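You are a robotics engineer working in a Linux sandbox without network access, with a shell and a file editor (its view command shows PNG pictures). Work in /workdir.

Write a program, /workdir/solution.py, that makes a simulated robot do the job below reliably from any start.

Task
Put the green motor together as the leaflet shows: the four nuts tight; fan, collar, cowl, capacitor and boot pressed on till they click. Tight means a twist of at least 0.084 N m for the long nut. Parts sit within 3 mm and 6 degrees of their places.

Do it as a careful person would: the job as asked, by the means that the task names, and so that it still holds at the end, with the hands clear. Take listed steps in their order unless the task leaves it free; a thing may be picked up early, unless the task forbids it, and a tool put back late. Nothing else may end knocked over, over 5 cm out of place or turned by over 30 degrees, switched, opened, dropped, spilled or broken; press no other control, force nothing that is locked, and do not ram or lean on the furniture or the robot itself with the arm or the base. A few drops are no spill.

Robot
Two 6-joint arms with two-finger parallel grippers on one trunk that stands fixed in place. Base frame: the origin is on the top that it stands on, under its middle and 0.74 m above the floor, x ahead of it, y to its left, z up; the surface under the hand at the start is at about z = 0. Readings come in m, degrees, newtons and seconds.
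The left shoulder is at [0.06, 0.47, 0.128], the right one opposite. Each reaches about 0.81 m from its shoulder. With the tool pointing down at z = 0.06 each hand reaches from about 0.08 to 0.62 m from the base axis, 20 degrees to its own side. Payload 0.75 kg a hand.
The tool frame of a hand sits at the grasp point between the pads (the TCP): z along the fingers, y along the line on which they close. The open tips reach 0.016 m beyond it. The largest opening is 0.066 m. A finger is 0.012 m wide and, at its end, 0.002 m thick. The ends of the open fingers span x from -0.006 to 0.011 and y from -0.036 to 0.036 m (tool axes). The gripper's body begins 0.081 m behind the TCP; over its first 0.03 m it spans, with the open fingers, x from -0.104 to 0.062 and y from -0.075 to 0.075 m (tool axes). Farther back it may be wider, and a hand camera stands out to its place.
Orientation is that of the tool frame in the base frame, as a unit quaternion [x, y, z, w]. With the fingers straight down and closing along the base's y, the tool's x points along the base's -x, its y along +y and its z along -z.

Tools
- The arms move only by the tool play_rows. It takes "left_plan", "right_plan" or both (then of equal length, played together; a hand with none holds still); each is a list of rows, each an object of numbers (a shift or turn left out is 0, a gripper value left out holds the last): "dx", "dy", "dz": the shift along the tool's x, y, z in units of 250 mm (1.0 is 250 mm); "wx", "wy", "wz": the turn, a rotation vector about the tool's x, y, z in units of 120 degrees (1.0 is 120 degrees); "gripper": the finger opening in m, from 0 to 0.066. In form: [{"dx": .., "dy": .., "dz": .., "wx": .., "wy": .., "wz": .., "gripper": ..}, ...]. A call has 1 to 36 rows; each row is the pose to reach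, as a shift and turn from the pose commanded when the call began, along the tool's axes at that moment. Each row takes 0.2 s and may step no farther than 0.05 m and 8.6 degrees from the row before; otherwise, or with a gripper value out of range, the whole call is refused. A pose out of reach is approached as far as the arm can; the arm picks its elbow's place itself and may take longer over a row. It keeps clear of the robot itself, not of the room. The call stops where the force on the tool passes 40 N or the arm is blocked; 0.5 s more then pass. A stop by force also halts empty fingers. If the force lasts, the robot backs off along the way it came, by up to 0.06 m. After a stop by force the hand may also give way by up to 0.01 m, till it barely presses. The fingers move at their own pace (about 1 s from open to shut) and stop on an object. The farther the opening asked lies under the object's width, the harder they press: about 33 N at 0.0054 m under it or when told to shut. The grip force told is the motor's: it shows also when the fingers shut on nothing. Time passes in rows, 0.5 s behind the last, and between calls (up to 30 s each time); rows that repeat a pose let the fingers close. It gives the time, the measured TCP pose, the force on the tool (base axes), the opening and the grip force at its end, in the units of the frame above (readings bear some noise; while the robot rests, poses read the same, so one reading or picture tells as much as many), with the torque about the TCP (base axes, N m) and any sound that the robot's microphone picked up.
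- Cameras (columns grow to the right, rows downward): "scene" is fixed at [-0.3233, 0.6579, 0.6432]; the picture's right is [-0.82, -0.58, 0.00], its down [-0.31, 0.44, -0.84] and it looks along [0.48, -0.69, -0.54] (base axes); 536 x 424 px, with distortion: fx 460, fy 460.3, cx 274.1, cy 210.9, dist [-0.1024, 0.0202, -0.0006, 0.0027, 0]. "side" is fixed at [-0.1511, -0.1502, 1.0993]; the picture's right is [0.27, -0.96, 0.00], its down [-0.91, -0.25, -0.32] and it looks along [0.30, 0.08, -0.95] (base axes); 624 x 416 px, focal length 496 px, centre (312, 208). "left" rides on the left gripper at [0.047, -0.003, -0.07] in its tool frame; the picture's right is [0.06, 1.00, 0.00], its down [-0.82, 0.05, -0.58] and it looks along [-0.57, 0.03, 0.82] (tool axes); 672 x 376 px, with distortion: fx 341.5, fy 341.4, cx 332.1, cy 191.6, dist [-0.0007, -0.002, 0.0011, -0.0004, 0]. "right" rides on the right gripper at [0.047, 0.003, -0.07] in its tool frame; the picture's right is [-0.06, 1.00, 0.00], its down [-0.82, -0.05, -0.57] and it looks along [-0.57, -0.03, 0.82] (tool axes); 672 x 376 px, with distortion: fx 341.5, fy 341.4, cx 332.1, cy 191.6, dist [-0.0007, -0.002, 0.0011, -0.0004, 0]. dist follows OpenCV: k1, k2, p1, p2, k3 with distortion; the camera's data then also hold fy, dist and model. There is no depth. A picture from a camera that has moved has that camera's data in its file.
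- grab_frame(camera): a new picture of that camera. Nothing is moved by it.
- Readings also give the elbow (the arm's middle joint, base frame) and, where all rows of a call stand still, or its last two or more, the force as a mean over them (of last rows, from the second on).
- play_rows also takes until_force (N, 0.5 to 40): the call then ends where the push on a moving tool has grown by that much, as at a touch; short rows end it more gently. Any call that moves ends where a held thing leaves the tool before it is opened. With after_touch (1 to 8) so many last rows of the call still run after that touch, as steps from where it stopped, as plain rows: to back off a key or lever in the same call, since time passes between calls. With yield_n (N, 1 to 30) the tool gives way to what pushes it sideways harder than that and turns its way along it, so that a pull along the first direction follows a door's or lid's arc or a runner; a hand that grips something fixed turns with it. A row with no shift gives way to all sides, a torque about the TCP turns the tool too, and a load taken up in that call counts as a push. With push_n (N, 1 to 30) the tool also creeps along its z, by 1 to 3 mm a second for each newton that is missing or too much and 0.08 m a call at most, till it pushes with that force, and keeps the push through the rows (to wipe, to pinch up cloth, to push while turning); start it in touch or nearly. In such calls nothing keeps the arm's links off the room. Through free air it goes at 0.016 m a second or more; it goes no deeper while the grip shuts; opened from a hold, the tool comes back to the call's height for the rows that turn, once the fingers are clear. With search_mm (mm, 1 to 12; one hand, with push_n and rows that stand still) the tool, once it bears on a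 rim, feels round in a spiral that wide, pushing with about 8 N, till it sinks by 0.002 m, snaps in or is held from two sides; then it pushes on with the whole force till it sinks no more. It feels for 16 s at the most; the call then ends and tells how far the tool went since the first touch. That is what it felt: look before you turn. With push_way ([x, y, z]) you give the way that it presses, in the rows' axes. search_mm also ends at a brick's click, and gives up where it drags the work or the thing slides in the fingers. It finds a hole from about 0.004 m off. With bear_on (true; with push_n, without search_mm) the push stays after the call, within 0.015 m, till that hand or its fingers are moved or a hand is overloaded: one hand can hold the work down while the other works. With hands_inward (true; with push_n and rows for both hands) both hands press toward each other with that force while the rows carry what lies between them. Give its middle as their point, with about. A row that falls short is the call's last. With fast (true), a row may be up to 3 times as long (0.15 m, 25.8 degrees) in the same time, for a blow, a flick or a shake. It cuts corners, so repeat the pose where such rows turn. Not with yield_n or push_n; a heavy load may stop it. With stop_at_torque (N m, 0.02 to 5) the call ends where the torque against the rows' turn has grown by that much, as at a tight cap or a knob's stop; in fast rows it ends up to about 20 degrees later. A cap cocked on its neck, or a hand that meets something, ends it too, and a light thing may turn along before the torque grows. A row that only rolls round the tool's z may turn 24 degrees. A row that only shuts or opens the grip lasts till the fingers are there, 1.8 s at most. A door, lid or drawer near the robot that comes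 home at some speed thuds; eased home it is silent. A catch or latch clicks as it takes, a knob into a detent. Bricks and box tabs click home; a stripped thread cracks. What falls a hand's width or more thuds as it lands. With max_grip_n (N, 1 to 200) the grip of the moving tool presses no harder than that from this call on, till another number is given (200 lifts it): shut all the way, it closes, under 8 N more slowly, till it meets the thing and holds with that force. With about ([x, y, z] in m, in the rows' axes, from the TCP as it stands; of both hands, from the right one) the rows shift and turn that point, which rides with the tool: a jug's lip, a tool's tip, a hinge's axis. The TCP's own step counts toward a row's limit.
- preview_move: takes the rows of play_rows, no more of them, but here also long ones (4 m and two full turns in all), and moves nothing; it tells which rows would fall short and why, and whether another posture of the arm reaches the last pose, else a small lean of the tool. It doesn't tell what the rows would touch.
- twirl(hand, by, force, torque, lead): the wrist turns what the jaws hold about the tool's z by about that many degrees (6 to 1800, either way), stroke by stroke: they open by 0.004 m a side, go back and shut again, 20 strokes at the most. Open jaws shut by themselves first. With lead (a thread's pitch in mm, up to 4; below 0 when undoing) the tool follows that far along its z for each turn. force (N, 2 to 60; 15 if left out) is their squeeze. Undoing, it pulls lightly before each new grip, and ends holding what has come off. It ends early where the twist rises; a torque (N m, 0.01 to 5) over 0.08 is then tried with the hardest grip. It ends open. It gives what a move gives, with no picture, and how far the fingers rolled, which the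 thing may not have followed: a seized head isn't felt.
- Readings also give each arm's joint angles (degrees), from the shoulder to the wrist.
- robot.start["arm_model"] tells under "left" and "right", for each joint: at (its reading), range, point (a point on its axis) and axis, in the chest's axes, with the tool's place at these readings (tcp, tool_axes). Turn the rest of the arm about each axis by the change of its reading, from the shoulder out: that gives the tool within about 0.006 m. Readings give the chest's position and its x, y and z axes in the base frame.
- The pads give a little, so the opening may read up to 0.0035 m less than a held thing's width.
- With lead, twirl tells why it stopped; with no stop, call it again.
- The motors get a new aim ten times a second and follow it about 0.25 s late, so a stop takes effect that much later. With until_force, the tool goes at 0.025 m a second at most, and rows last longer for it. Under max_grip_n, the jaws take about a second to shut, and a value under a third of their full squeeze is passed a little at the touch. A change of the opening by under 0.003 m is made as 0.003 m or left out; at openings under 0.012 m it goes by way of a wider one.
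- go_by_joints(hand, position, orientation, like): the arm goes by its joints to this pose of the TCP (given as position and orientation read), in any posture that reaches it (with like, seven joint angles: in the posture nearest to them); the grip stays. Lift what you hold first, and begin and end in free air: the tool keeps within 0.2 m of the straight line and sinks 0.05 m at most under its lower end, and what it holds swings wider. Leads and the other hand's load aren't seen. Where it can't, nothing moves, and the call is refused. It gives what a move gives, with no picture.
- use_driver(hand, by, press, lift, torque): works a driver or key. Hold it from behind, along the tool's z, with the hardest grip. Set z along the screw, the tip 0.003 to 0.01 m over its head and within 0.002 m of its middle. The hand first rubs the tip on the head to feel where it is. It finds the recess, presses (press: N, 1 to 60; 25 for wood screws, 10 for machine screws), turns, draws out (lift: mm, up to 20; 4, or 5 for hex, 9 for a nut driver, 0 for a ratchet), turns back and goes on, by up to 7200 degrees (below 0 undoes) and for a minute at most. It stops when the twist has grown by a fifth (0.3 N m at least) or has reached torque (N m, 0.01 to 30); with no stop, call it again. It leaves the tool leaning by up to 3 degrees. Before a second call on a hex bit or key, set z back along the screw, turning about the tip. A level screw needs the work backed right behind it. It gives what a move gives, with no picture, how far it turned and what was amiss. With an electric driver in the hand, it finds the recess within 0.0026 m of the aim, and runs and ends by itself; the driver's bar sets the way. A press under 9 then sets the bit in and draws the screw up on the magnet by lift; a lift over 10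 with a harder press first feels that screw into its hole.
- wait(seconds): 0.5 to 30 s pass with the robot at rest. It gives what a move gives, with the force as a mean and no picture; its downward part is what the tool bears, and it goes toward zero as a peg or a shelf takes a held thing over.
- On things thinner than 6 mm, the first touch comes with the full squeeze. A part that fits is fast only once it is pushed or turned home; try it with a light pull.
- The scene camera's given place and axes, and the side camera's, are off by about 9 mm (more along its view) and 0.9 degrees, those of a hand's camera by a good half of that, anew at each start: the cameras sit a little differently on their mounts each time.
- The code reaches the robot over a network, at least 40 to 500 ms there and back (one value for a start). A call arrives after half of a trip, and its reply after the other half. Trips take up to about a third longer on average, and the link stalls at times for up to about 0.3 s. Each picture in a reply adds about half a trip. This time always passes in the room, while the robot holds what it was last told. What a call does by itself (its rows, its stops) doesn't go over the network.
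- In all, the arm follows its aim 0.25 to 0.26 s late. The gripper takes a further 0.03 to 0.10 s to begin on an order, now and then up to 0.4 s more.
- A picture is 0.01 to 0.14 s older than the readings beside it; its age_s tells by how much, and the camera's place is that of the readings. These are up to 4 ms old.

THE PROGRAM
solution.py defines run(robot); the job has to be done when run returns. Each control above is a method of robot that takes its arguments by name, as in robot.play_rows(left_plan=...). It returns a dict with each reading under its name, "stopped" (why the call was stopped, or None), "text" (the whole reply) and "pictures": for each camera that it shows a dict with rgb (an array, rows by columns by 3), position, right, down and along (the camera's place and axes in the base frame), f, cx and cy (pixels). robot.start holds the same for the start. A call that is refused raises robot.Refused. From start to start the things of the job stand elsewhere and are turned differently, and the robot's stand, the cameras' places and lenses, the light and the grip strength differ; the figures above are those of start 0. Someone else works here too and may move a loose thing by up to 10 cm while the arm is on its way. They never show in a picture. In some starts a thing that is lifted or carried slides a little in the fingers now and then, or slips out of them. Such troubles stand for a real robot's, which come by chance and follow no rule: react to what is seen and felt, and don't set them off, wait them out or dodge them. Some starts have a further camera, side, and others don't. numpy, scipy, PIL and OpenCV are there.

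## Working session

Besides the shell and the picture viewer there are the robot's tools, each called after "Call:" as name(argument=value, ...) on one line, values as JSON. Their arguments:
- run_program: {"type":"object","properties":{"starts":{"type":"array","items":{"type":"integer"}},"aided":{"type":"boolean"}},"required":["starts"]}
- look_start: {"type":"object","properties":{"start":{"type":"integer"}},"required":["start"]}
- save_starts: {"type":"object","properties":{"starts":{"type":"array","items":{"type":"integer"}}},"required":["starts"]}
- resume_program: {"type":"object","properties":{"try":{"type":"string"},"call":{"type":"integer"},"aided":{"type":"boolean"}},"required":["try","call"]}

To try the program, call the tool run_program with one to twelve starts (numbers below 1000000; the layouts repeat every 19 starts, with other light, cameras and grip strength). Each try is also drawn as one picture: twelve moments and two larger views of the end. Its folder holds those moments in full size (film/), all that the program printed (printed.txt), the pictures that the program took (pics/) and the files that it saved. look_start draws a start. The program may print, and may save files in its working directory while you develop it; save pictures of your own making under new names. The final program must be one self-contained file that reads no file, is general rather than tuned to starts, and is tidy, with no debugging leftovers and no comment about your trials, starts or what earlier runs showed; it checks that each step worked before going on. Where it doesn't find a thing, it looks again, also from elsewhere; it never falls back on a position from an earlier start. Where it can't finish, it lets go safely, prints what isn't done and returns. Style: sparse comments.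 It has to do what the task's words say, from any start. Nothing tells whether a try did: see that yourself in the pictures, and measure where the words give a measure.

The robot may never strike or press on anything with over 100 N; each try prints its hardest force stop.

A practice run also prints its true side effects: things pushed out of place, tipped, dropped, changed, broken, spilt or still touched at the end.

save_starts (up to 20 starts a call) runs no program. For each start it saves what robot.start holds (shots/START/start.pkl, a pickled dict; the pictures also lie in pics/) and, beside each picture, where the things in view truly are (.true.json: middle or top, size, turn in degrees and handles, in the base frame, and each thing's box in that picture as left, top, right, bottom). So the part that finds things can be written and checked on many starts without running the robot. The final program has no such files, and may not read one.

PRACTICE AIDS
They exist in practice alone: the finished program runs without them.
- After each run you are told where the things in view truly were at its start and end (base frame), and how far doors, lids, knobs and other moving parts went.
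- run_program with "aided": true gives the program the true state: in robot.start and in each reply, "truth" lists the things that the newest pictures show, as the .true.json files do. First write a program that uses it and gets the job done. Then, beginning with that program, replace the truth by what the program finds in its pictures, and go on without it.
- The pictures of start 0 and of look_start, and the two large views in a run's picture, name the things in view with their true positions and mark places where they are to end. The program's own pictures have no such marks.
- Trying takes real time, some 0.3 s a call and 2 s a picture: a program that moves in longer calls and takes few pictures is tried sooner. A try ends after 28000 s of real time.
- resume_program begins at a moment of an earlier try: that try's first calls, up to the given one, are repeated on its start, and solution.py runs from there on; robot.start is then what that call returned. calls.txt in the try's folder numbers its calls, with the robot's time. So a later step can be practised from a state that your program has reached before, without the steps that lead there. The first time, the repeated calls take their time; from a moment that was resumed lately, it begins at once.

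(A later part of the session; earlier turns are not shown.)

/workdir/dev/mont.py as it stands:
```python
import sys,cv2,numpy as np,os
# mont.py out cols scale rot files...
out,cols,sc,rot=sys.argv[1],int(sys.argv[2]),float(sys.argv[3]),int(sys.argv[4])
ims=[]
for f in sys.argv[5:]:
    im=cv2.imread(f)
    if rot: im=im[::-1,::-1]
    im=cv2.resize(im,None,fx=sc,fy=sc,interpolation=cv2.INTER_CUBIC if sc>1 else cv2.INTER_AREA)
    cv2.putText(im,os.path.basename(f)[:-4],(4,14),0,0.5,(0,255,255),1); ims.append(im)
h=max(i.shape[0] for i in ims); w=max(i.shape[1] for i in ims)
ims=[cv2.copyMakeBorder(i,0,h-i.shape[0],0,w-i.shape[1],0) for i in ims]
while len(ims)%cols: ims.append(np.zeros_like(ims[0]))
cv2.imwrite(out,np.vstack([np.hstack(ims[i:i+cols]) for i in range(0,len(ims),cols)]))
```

View /workdir/v/a.png

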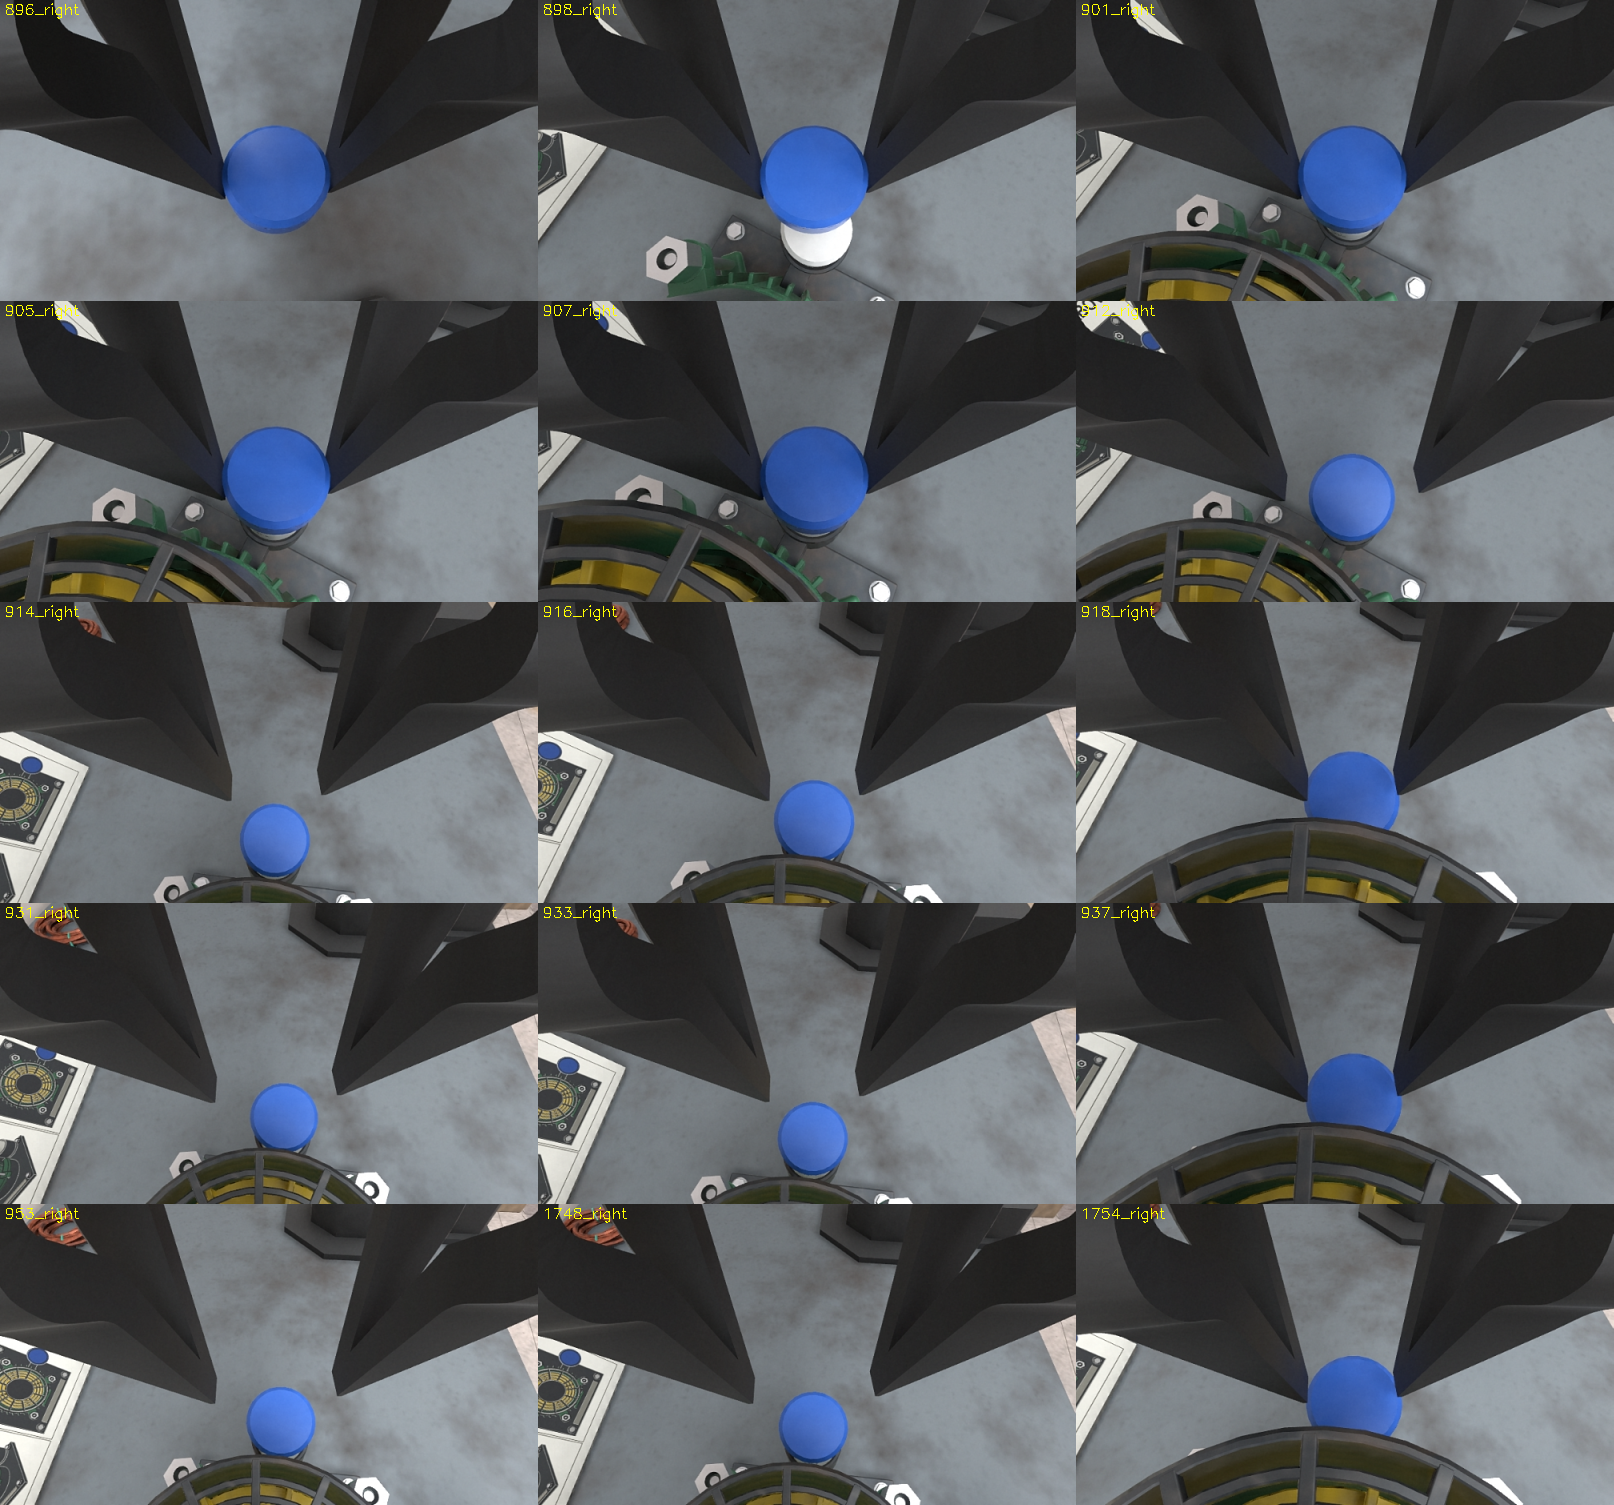

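```bash
cd /workdir; p=runs/033_start117/pics; python dev/mont.py v/a.png 4 0.6 1 $(for n in 946 951 957 964 968 971 974 976 979 982 984 990 992 994 997 1009 1011 1020 1022 1025 1028 1033 1037 1039 1041 1048 1050 1052 1055 1057 1060 1062 1064 1069 1073 1078; do echo $p/${n}_right.png; done); sed -n 895,1052p runs/033_start117/calls.txt | awk '{printf "%s:%s ", $1,substr($4,1,2)}'
```

```text
895:gr 896:pl 897:pl 898:pl 899:pl 900:go 901:gr 902:pl 903:gr 904:pl 905:gr 906:pl 907:pl 908:gr 909:pl 910:pl 911:gr 912:pl 913:gr 914:pl 915:pl 916:gr 917:pl 918:pl 919:gr 920:pl 921:gr 922:pl 923:pl 924:pl 925:pl 926:go 927:gr 928:pl 929:gr 930:pl 931:gr 932:pl 933:pl 934:gr 935:pl 936:pl 937:pl 938:pl 939:pl 940:pl 941:pl 942:pl 943:pl 944:pl 945:go 946:gr 947:pl 948:gr 949:pr 950:pr 951:pr 952:pr 953:pr 954:pr 955:pr 956:pl 957:gr 958:pl 959:gr 960:pl 961:pl 962:gr 963:pl 964:pl 965:gr 966:pl 967:pl 968:pl 969:go 970:gr 971:pl 972:pl 973:gr 974:pl 975:gr 976:pl 977:gr 978:pr 979:pr 980:pr 981:pr 982:pr 983:pl 984:gr 985:pl 986:gr 987:pl 988:gr 989:pl 990:pl 991:gr 992:pl 993:gr 994:pl 995:pl 996:gr 997:pl 998:gr 999:pl 1000:gr 1001:pl 1002:pl 1003:pl 1004:go 1005:gr 1006:pl 1007:gr 1008:pl 1009:gr 1010:pl 1011:pl 1012:pl 1013:pl 1014:gr 1015:pl 1016:pl 1017:pl 1018:pl 1019:pl 1020:pl 1021:pl 1022:pl 1023:pl 1024:pl 1025:pl 1026:pl 1027:pl 1028:go 1029:gr 1030:pl 1031:gr 1032:pl 1033:gr 1034:pl 1035:pl 1036:pl 1037:pl 1038:gr 1039:pl 1040:pl 1041:pl 1042:pl 1043:pl 1044:pl 1045:pl 1046:pl 1047:pl 1048:pl 1049:pl 1050:go 1051:gr 1052:pl 
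```

View /workdir/v/a.png

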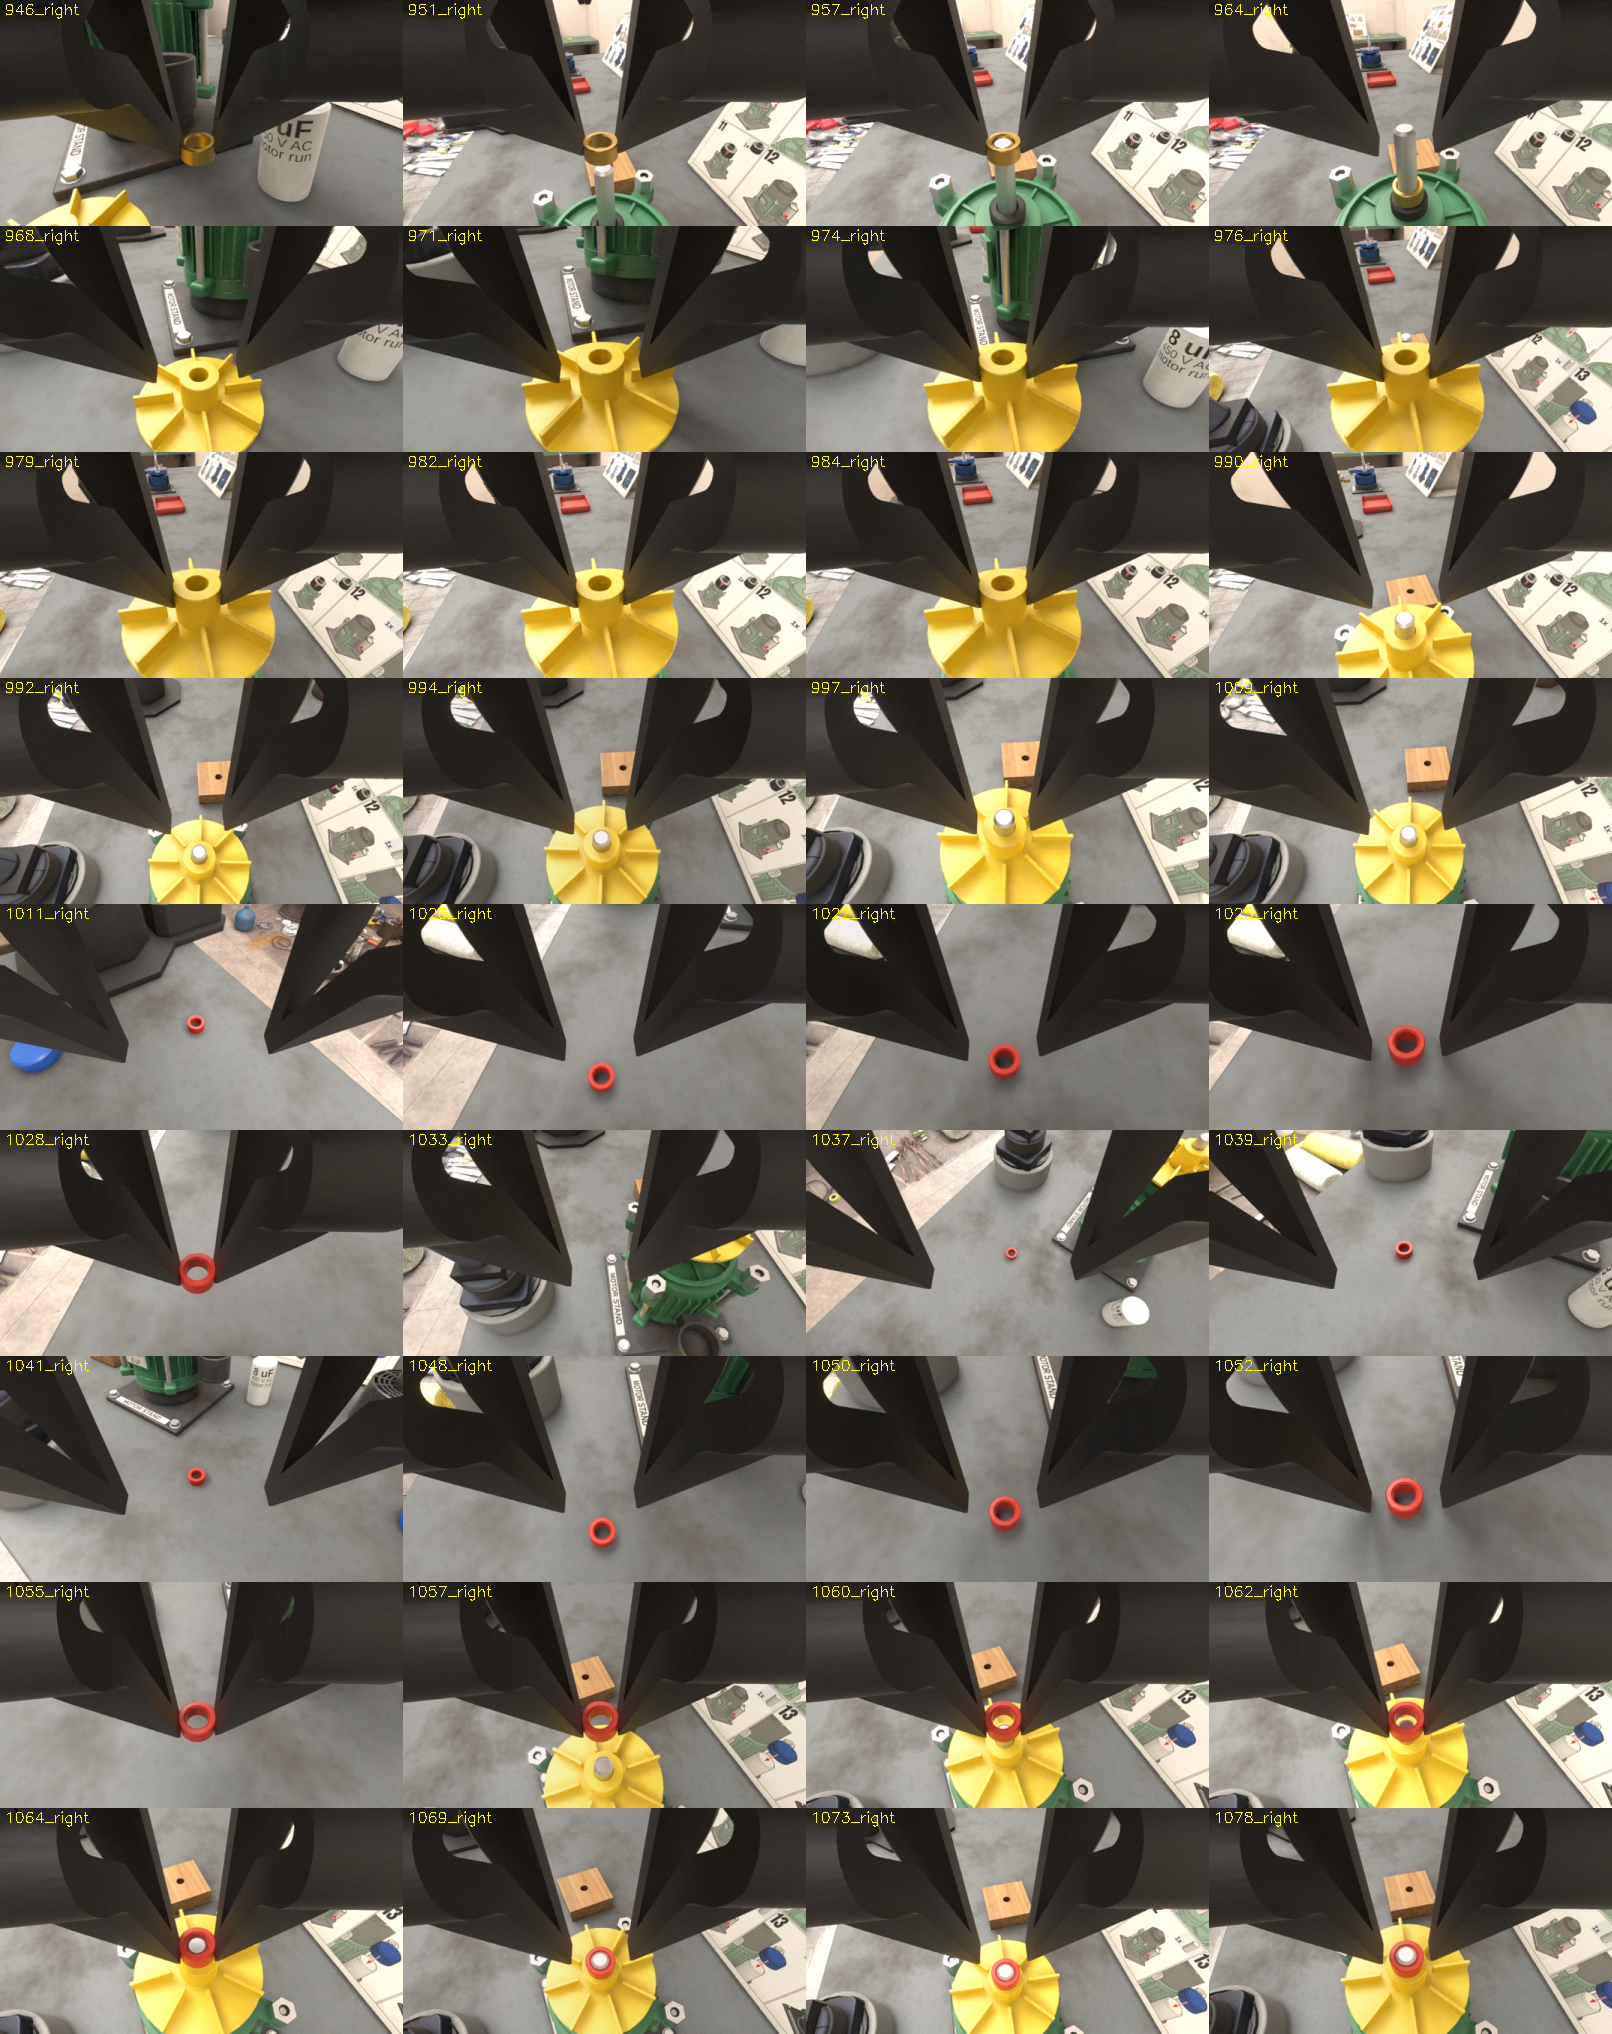

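```bash
cd /workdir; cat > dev/zz.py <<'EOF'
import sys,cv2,numpy as np
# zz.py out cols half scale file:x:y ...  (x,y in the upright picture)
out,cols,half,sc=sys.argv[1],int(sys.argv[2]),int(sys.argv[3]),float(sys.argv[4]); ims=[]
for a in sys.argv[5:]:
    f,x,y=a.split(':'); x,y=int(x),int(y)
    im=cv2.imread(f); im=im[::-1,::-1] if '/pics/' in f else im
    im=cv2.copyMakeBorder(im,half,half,half,half,0)[y:y+2*half,x:x+2*half]
    im=cv2.resize(im,None,fx=sc,fy=sc,interpolation=cv2.INTER_CUBIC); cv2.putText(im,f.split('start')[-1].replace('/pics/',':')[:-4],(4,14),0,0.5,(0,255,255),1); ims.append(im)
while len(ims)%cols: ims.append(0*ims[0])
cv2.imwrite(out,np.vstack([np.hstack(ims[i:i+cols]) for i in range(0,len(ims),cols)]))
EOF
p=runs/033_start117/pics; python dev/zz.py v/a.png 4 45 4.4 $p/1022_right.png:332:262 $p/1025_right.png:332:238 $p/1028_right.png:330:240 $p/1069_right.png:330:255 $p/1050_right.png:332:262 $p/1052_right.png:330:236 $p/1055_right.png:330:236 $p/1078_right.png:330:245; grep -h "stand up\|truth red" runs/*/log.txt | grep -i "collar" | cut -c1-170 | sort -k9 | awk '{print}' | grep -v "tilt [0-9] \|tilt [0-9]\.[0-9] " | tail -20
```

```text
[1035 1234s]   truth red fan collar [191, -69, 179] z [0.171, 0.187] yaw -101.0 tilt 23 
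[471 670s]   truth red fan collar [23, -185, 39] z [0.034, 0.044] yaw -48.0 tilt 180 
[815 831s]   truth red fan collar [24, -300, 39] z [0.035, 0.044] yaw 172.0 tilt 180 
[604 1154s]   truth red fan collar [-43, -97, 40] z [0.036, 0.045] yaw -17.0 tilt 180 
[457 616s]   truth red fan collar [253, -167, 41] z [0.036, 0.045] yaw 149.0 tilt 180 
[430 563s] stand up collar right 4.62 43.99 [  49.88   10.28  135.59   97.39   25.03 -126.75]
[779 788s] stand up collar right 3.36 43.99 [  63.84   10.09  135.96   23.55   74.11 -161.26]
[391 576s] stand up collar right 2.63 44.0 [142.87   5.42 143.56 -37.59  66.21 153.1 ]
```

View /workdir/v/a.png

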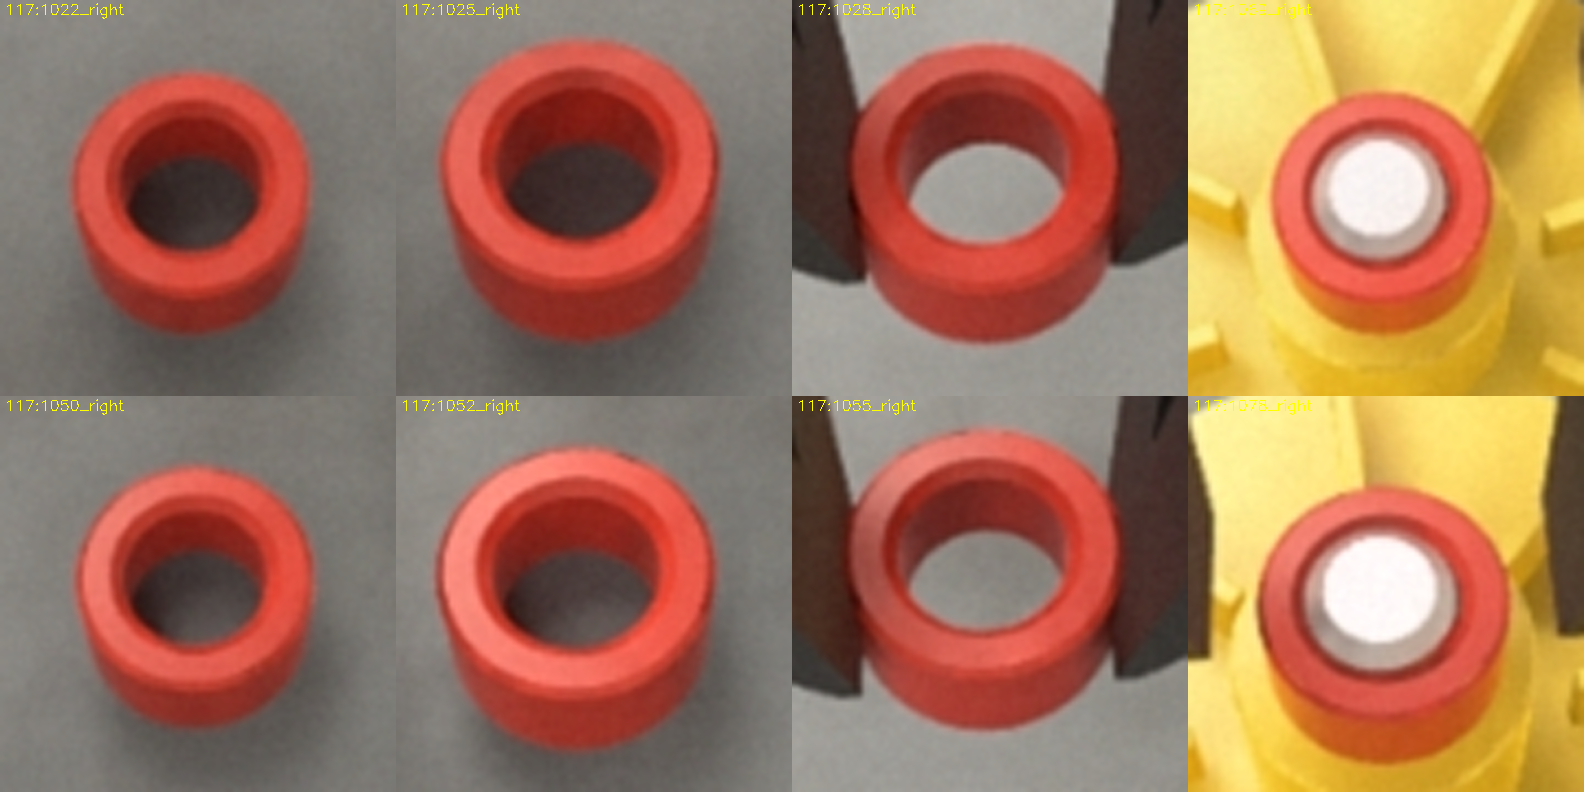

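```bash
cd /workdir; p=runs/033_start123/pics; sed -n 462,520p runs/033_start123/calls.txt | awk '{printf "%s:%s ", $1,substr($4,1,2)}'; echo; ls $p/*.png | sed 's/.*\///; s/.png//' | sort -n | awk -F_ '$1>505 && $1<590' | tr '\n' ' '; python dev/mont.py v/a.png 3 0.8 1 $(ls $p/*.png | sed 's/.*\///' | sort -n | awk -F_ '$1>533 && $1<572' | head -15 | sed "s#^#$p/#")
```

```text
462:gr 463:pl 464:pl 465:gr 466:pr 467:pr 468:pr 469:pr 470:pl 471:gr 472:pl 473:gr 474:pl 475:pl 476:gr 477:pl 478:pl 479:pl 480:pl 481:pl 482:pl 483:pl 484:pl 485:gr 486:pl 487:pl 488:gr 489:pl 490:pl 491:gr 492:pl 493:pl 494:pl 495:gr 496:pl 497:gr 498:pl 499:pl 500:go 501:gr 502:pl 503:pl 504:gr 505:pl 506:gr 507:pl 508:gr 509:pl 510:pl 511:gr 512:pl 513:gr 514:pl 515:pl 516:gr 517:pl 518:gr 519:pl 520:pl 
511_left 514_right 520_right 522_right 525_right 534_right 538_right 541_right 545_right 547_right 551_right 554_right 556_right 559_right 562_right 564_left 567_right 569_left 573_left 576_right 578_left 580_right 583_right 585_left 587_right 589_left 
```

View /workdir/v/a.png

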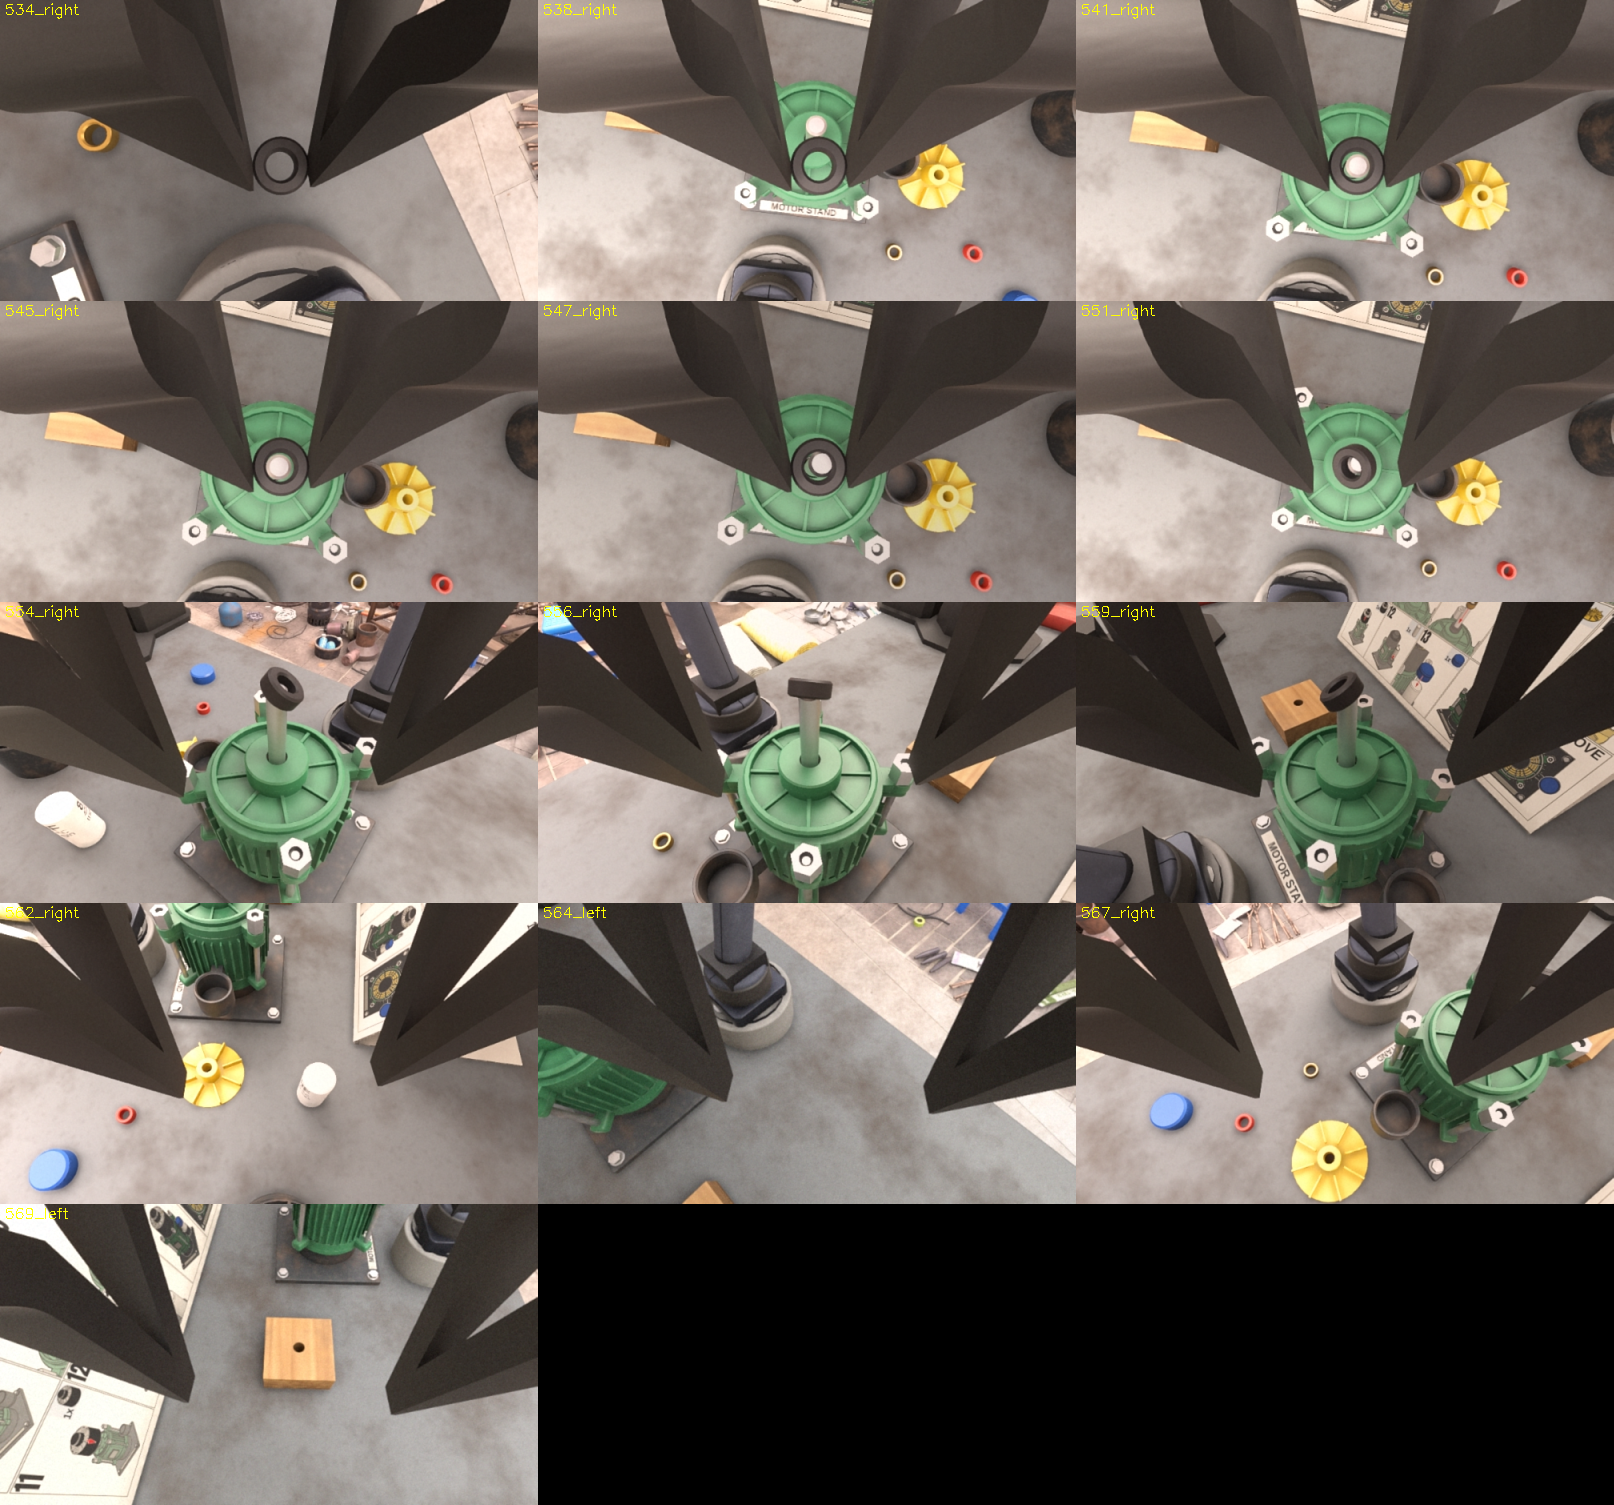

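```bash
cd /workdir; ls; wc -l src/*; diff <(cat /tmp/src_033/i_job.py) src/i_job.py && echo same
```

```text
__pycache__
data
dev
pics
runs
shots
solution.py
src
start0
v
   183 src/a_base.py
   178 src/b_shapes.py
   176 src/c_parts.py
   263 src/d_view.py
   314 src/e_world.py
   361 src/f_arm.py
   338 src/g_scene.py
   312 src/h_hand.py
   390 src/i_job.py
    85 src/z_dev.py
  2600 total
same
```

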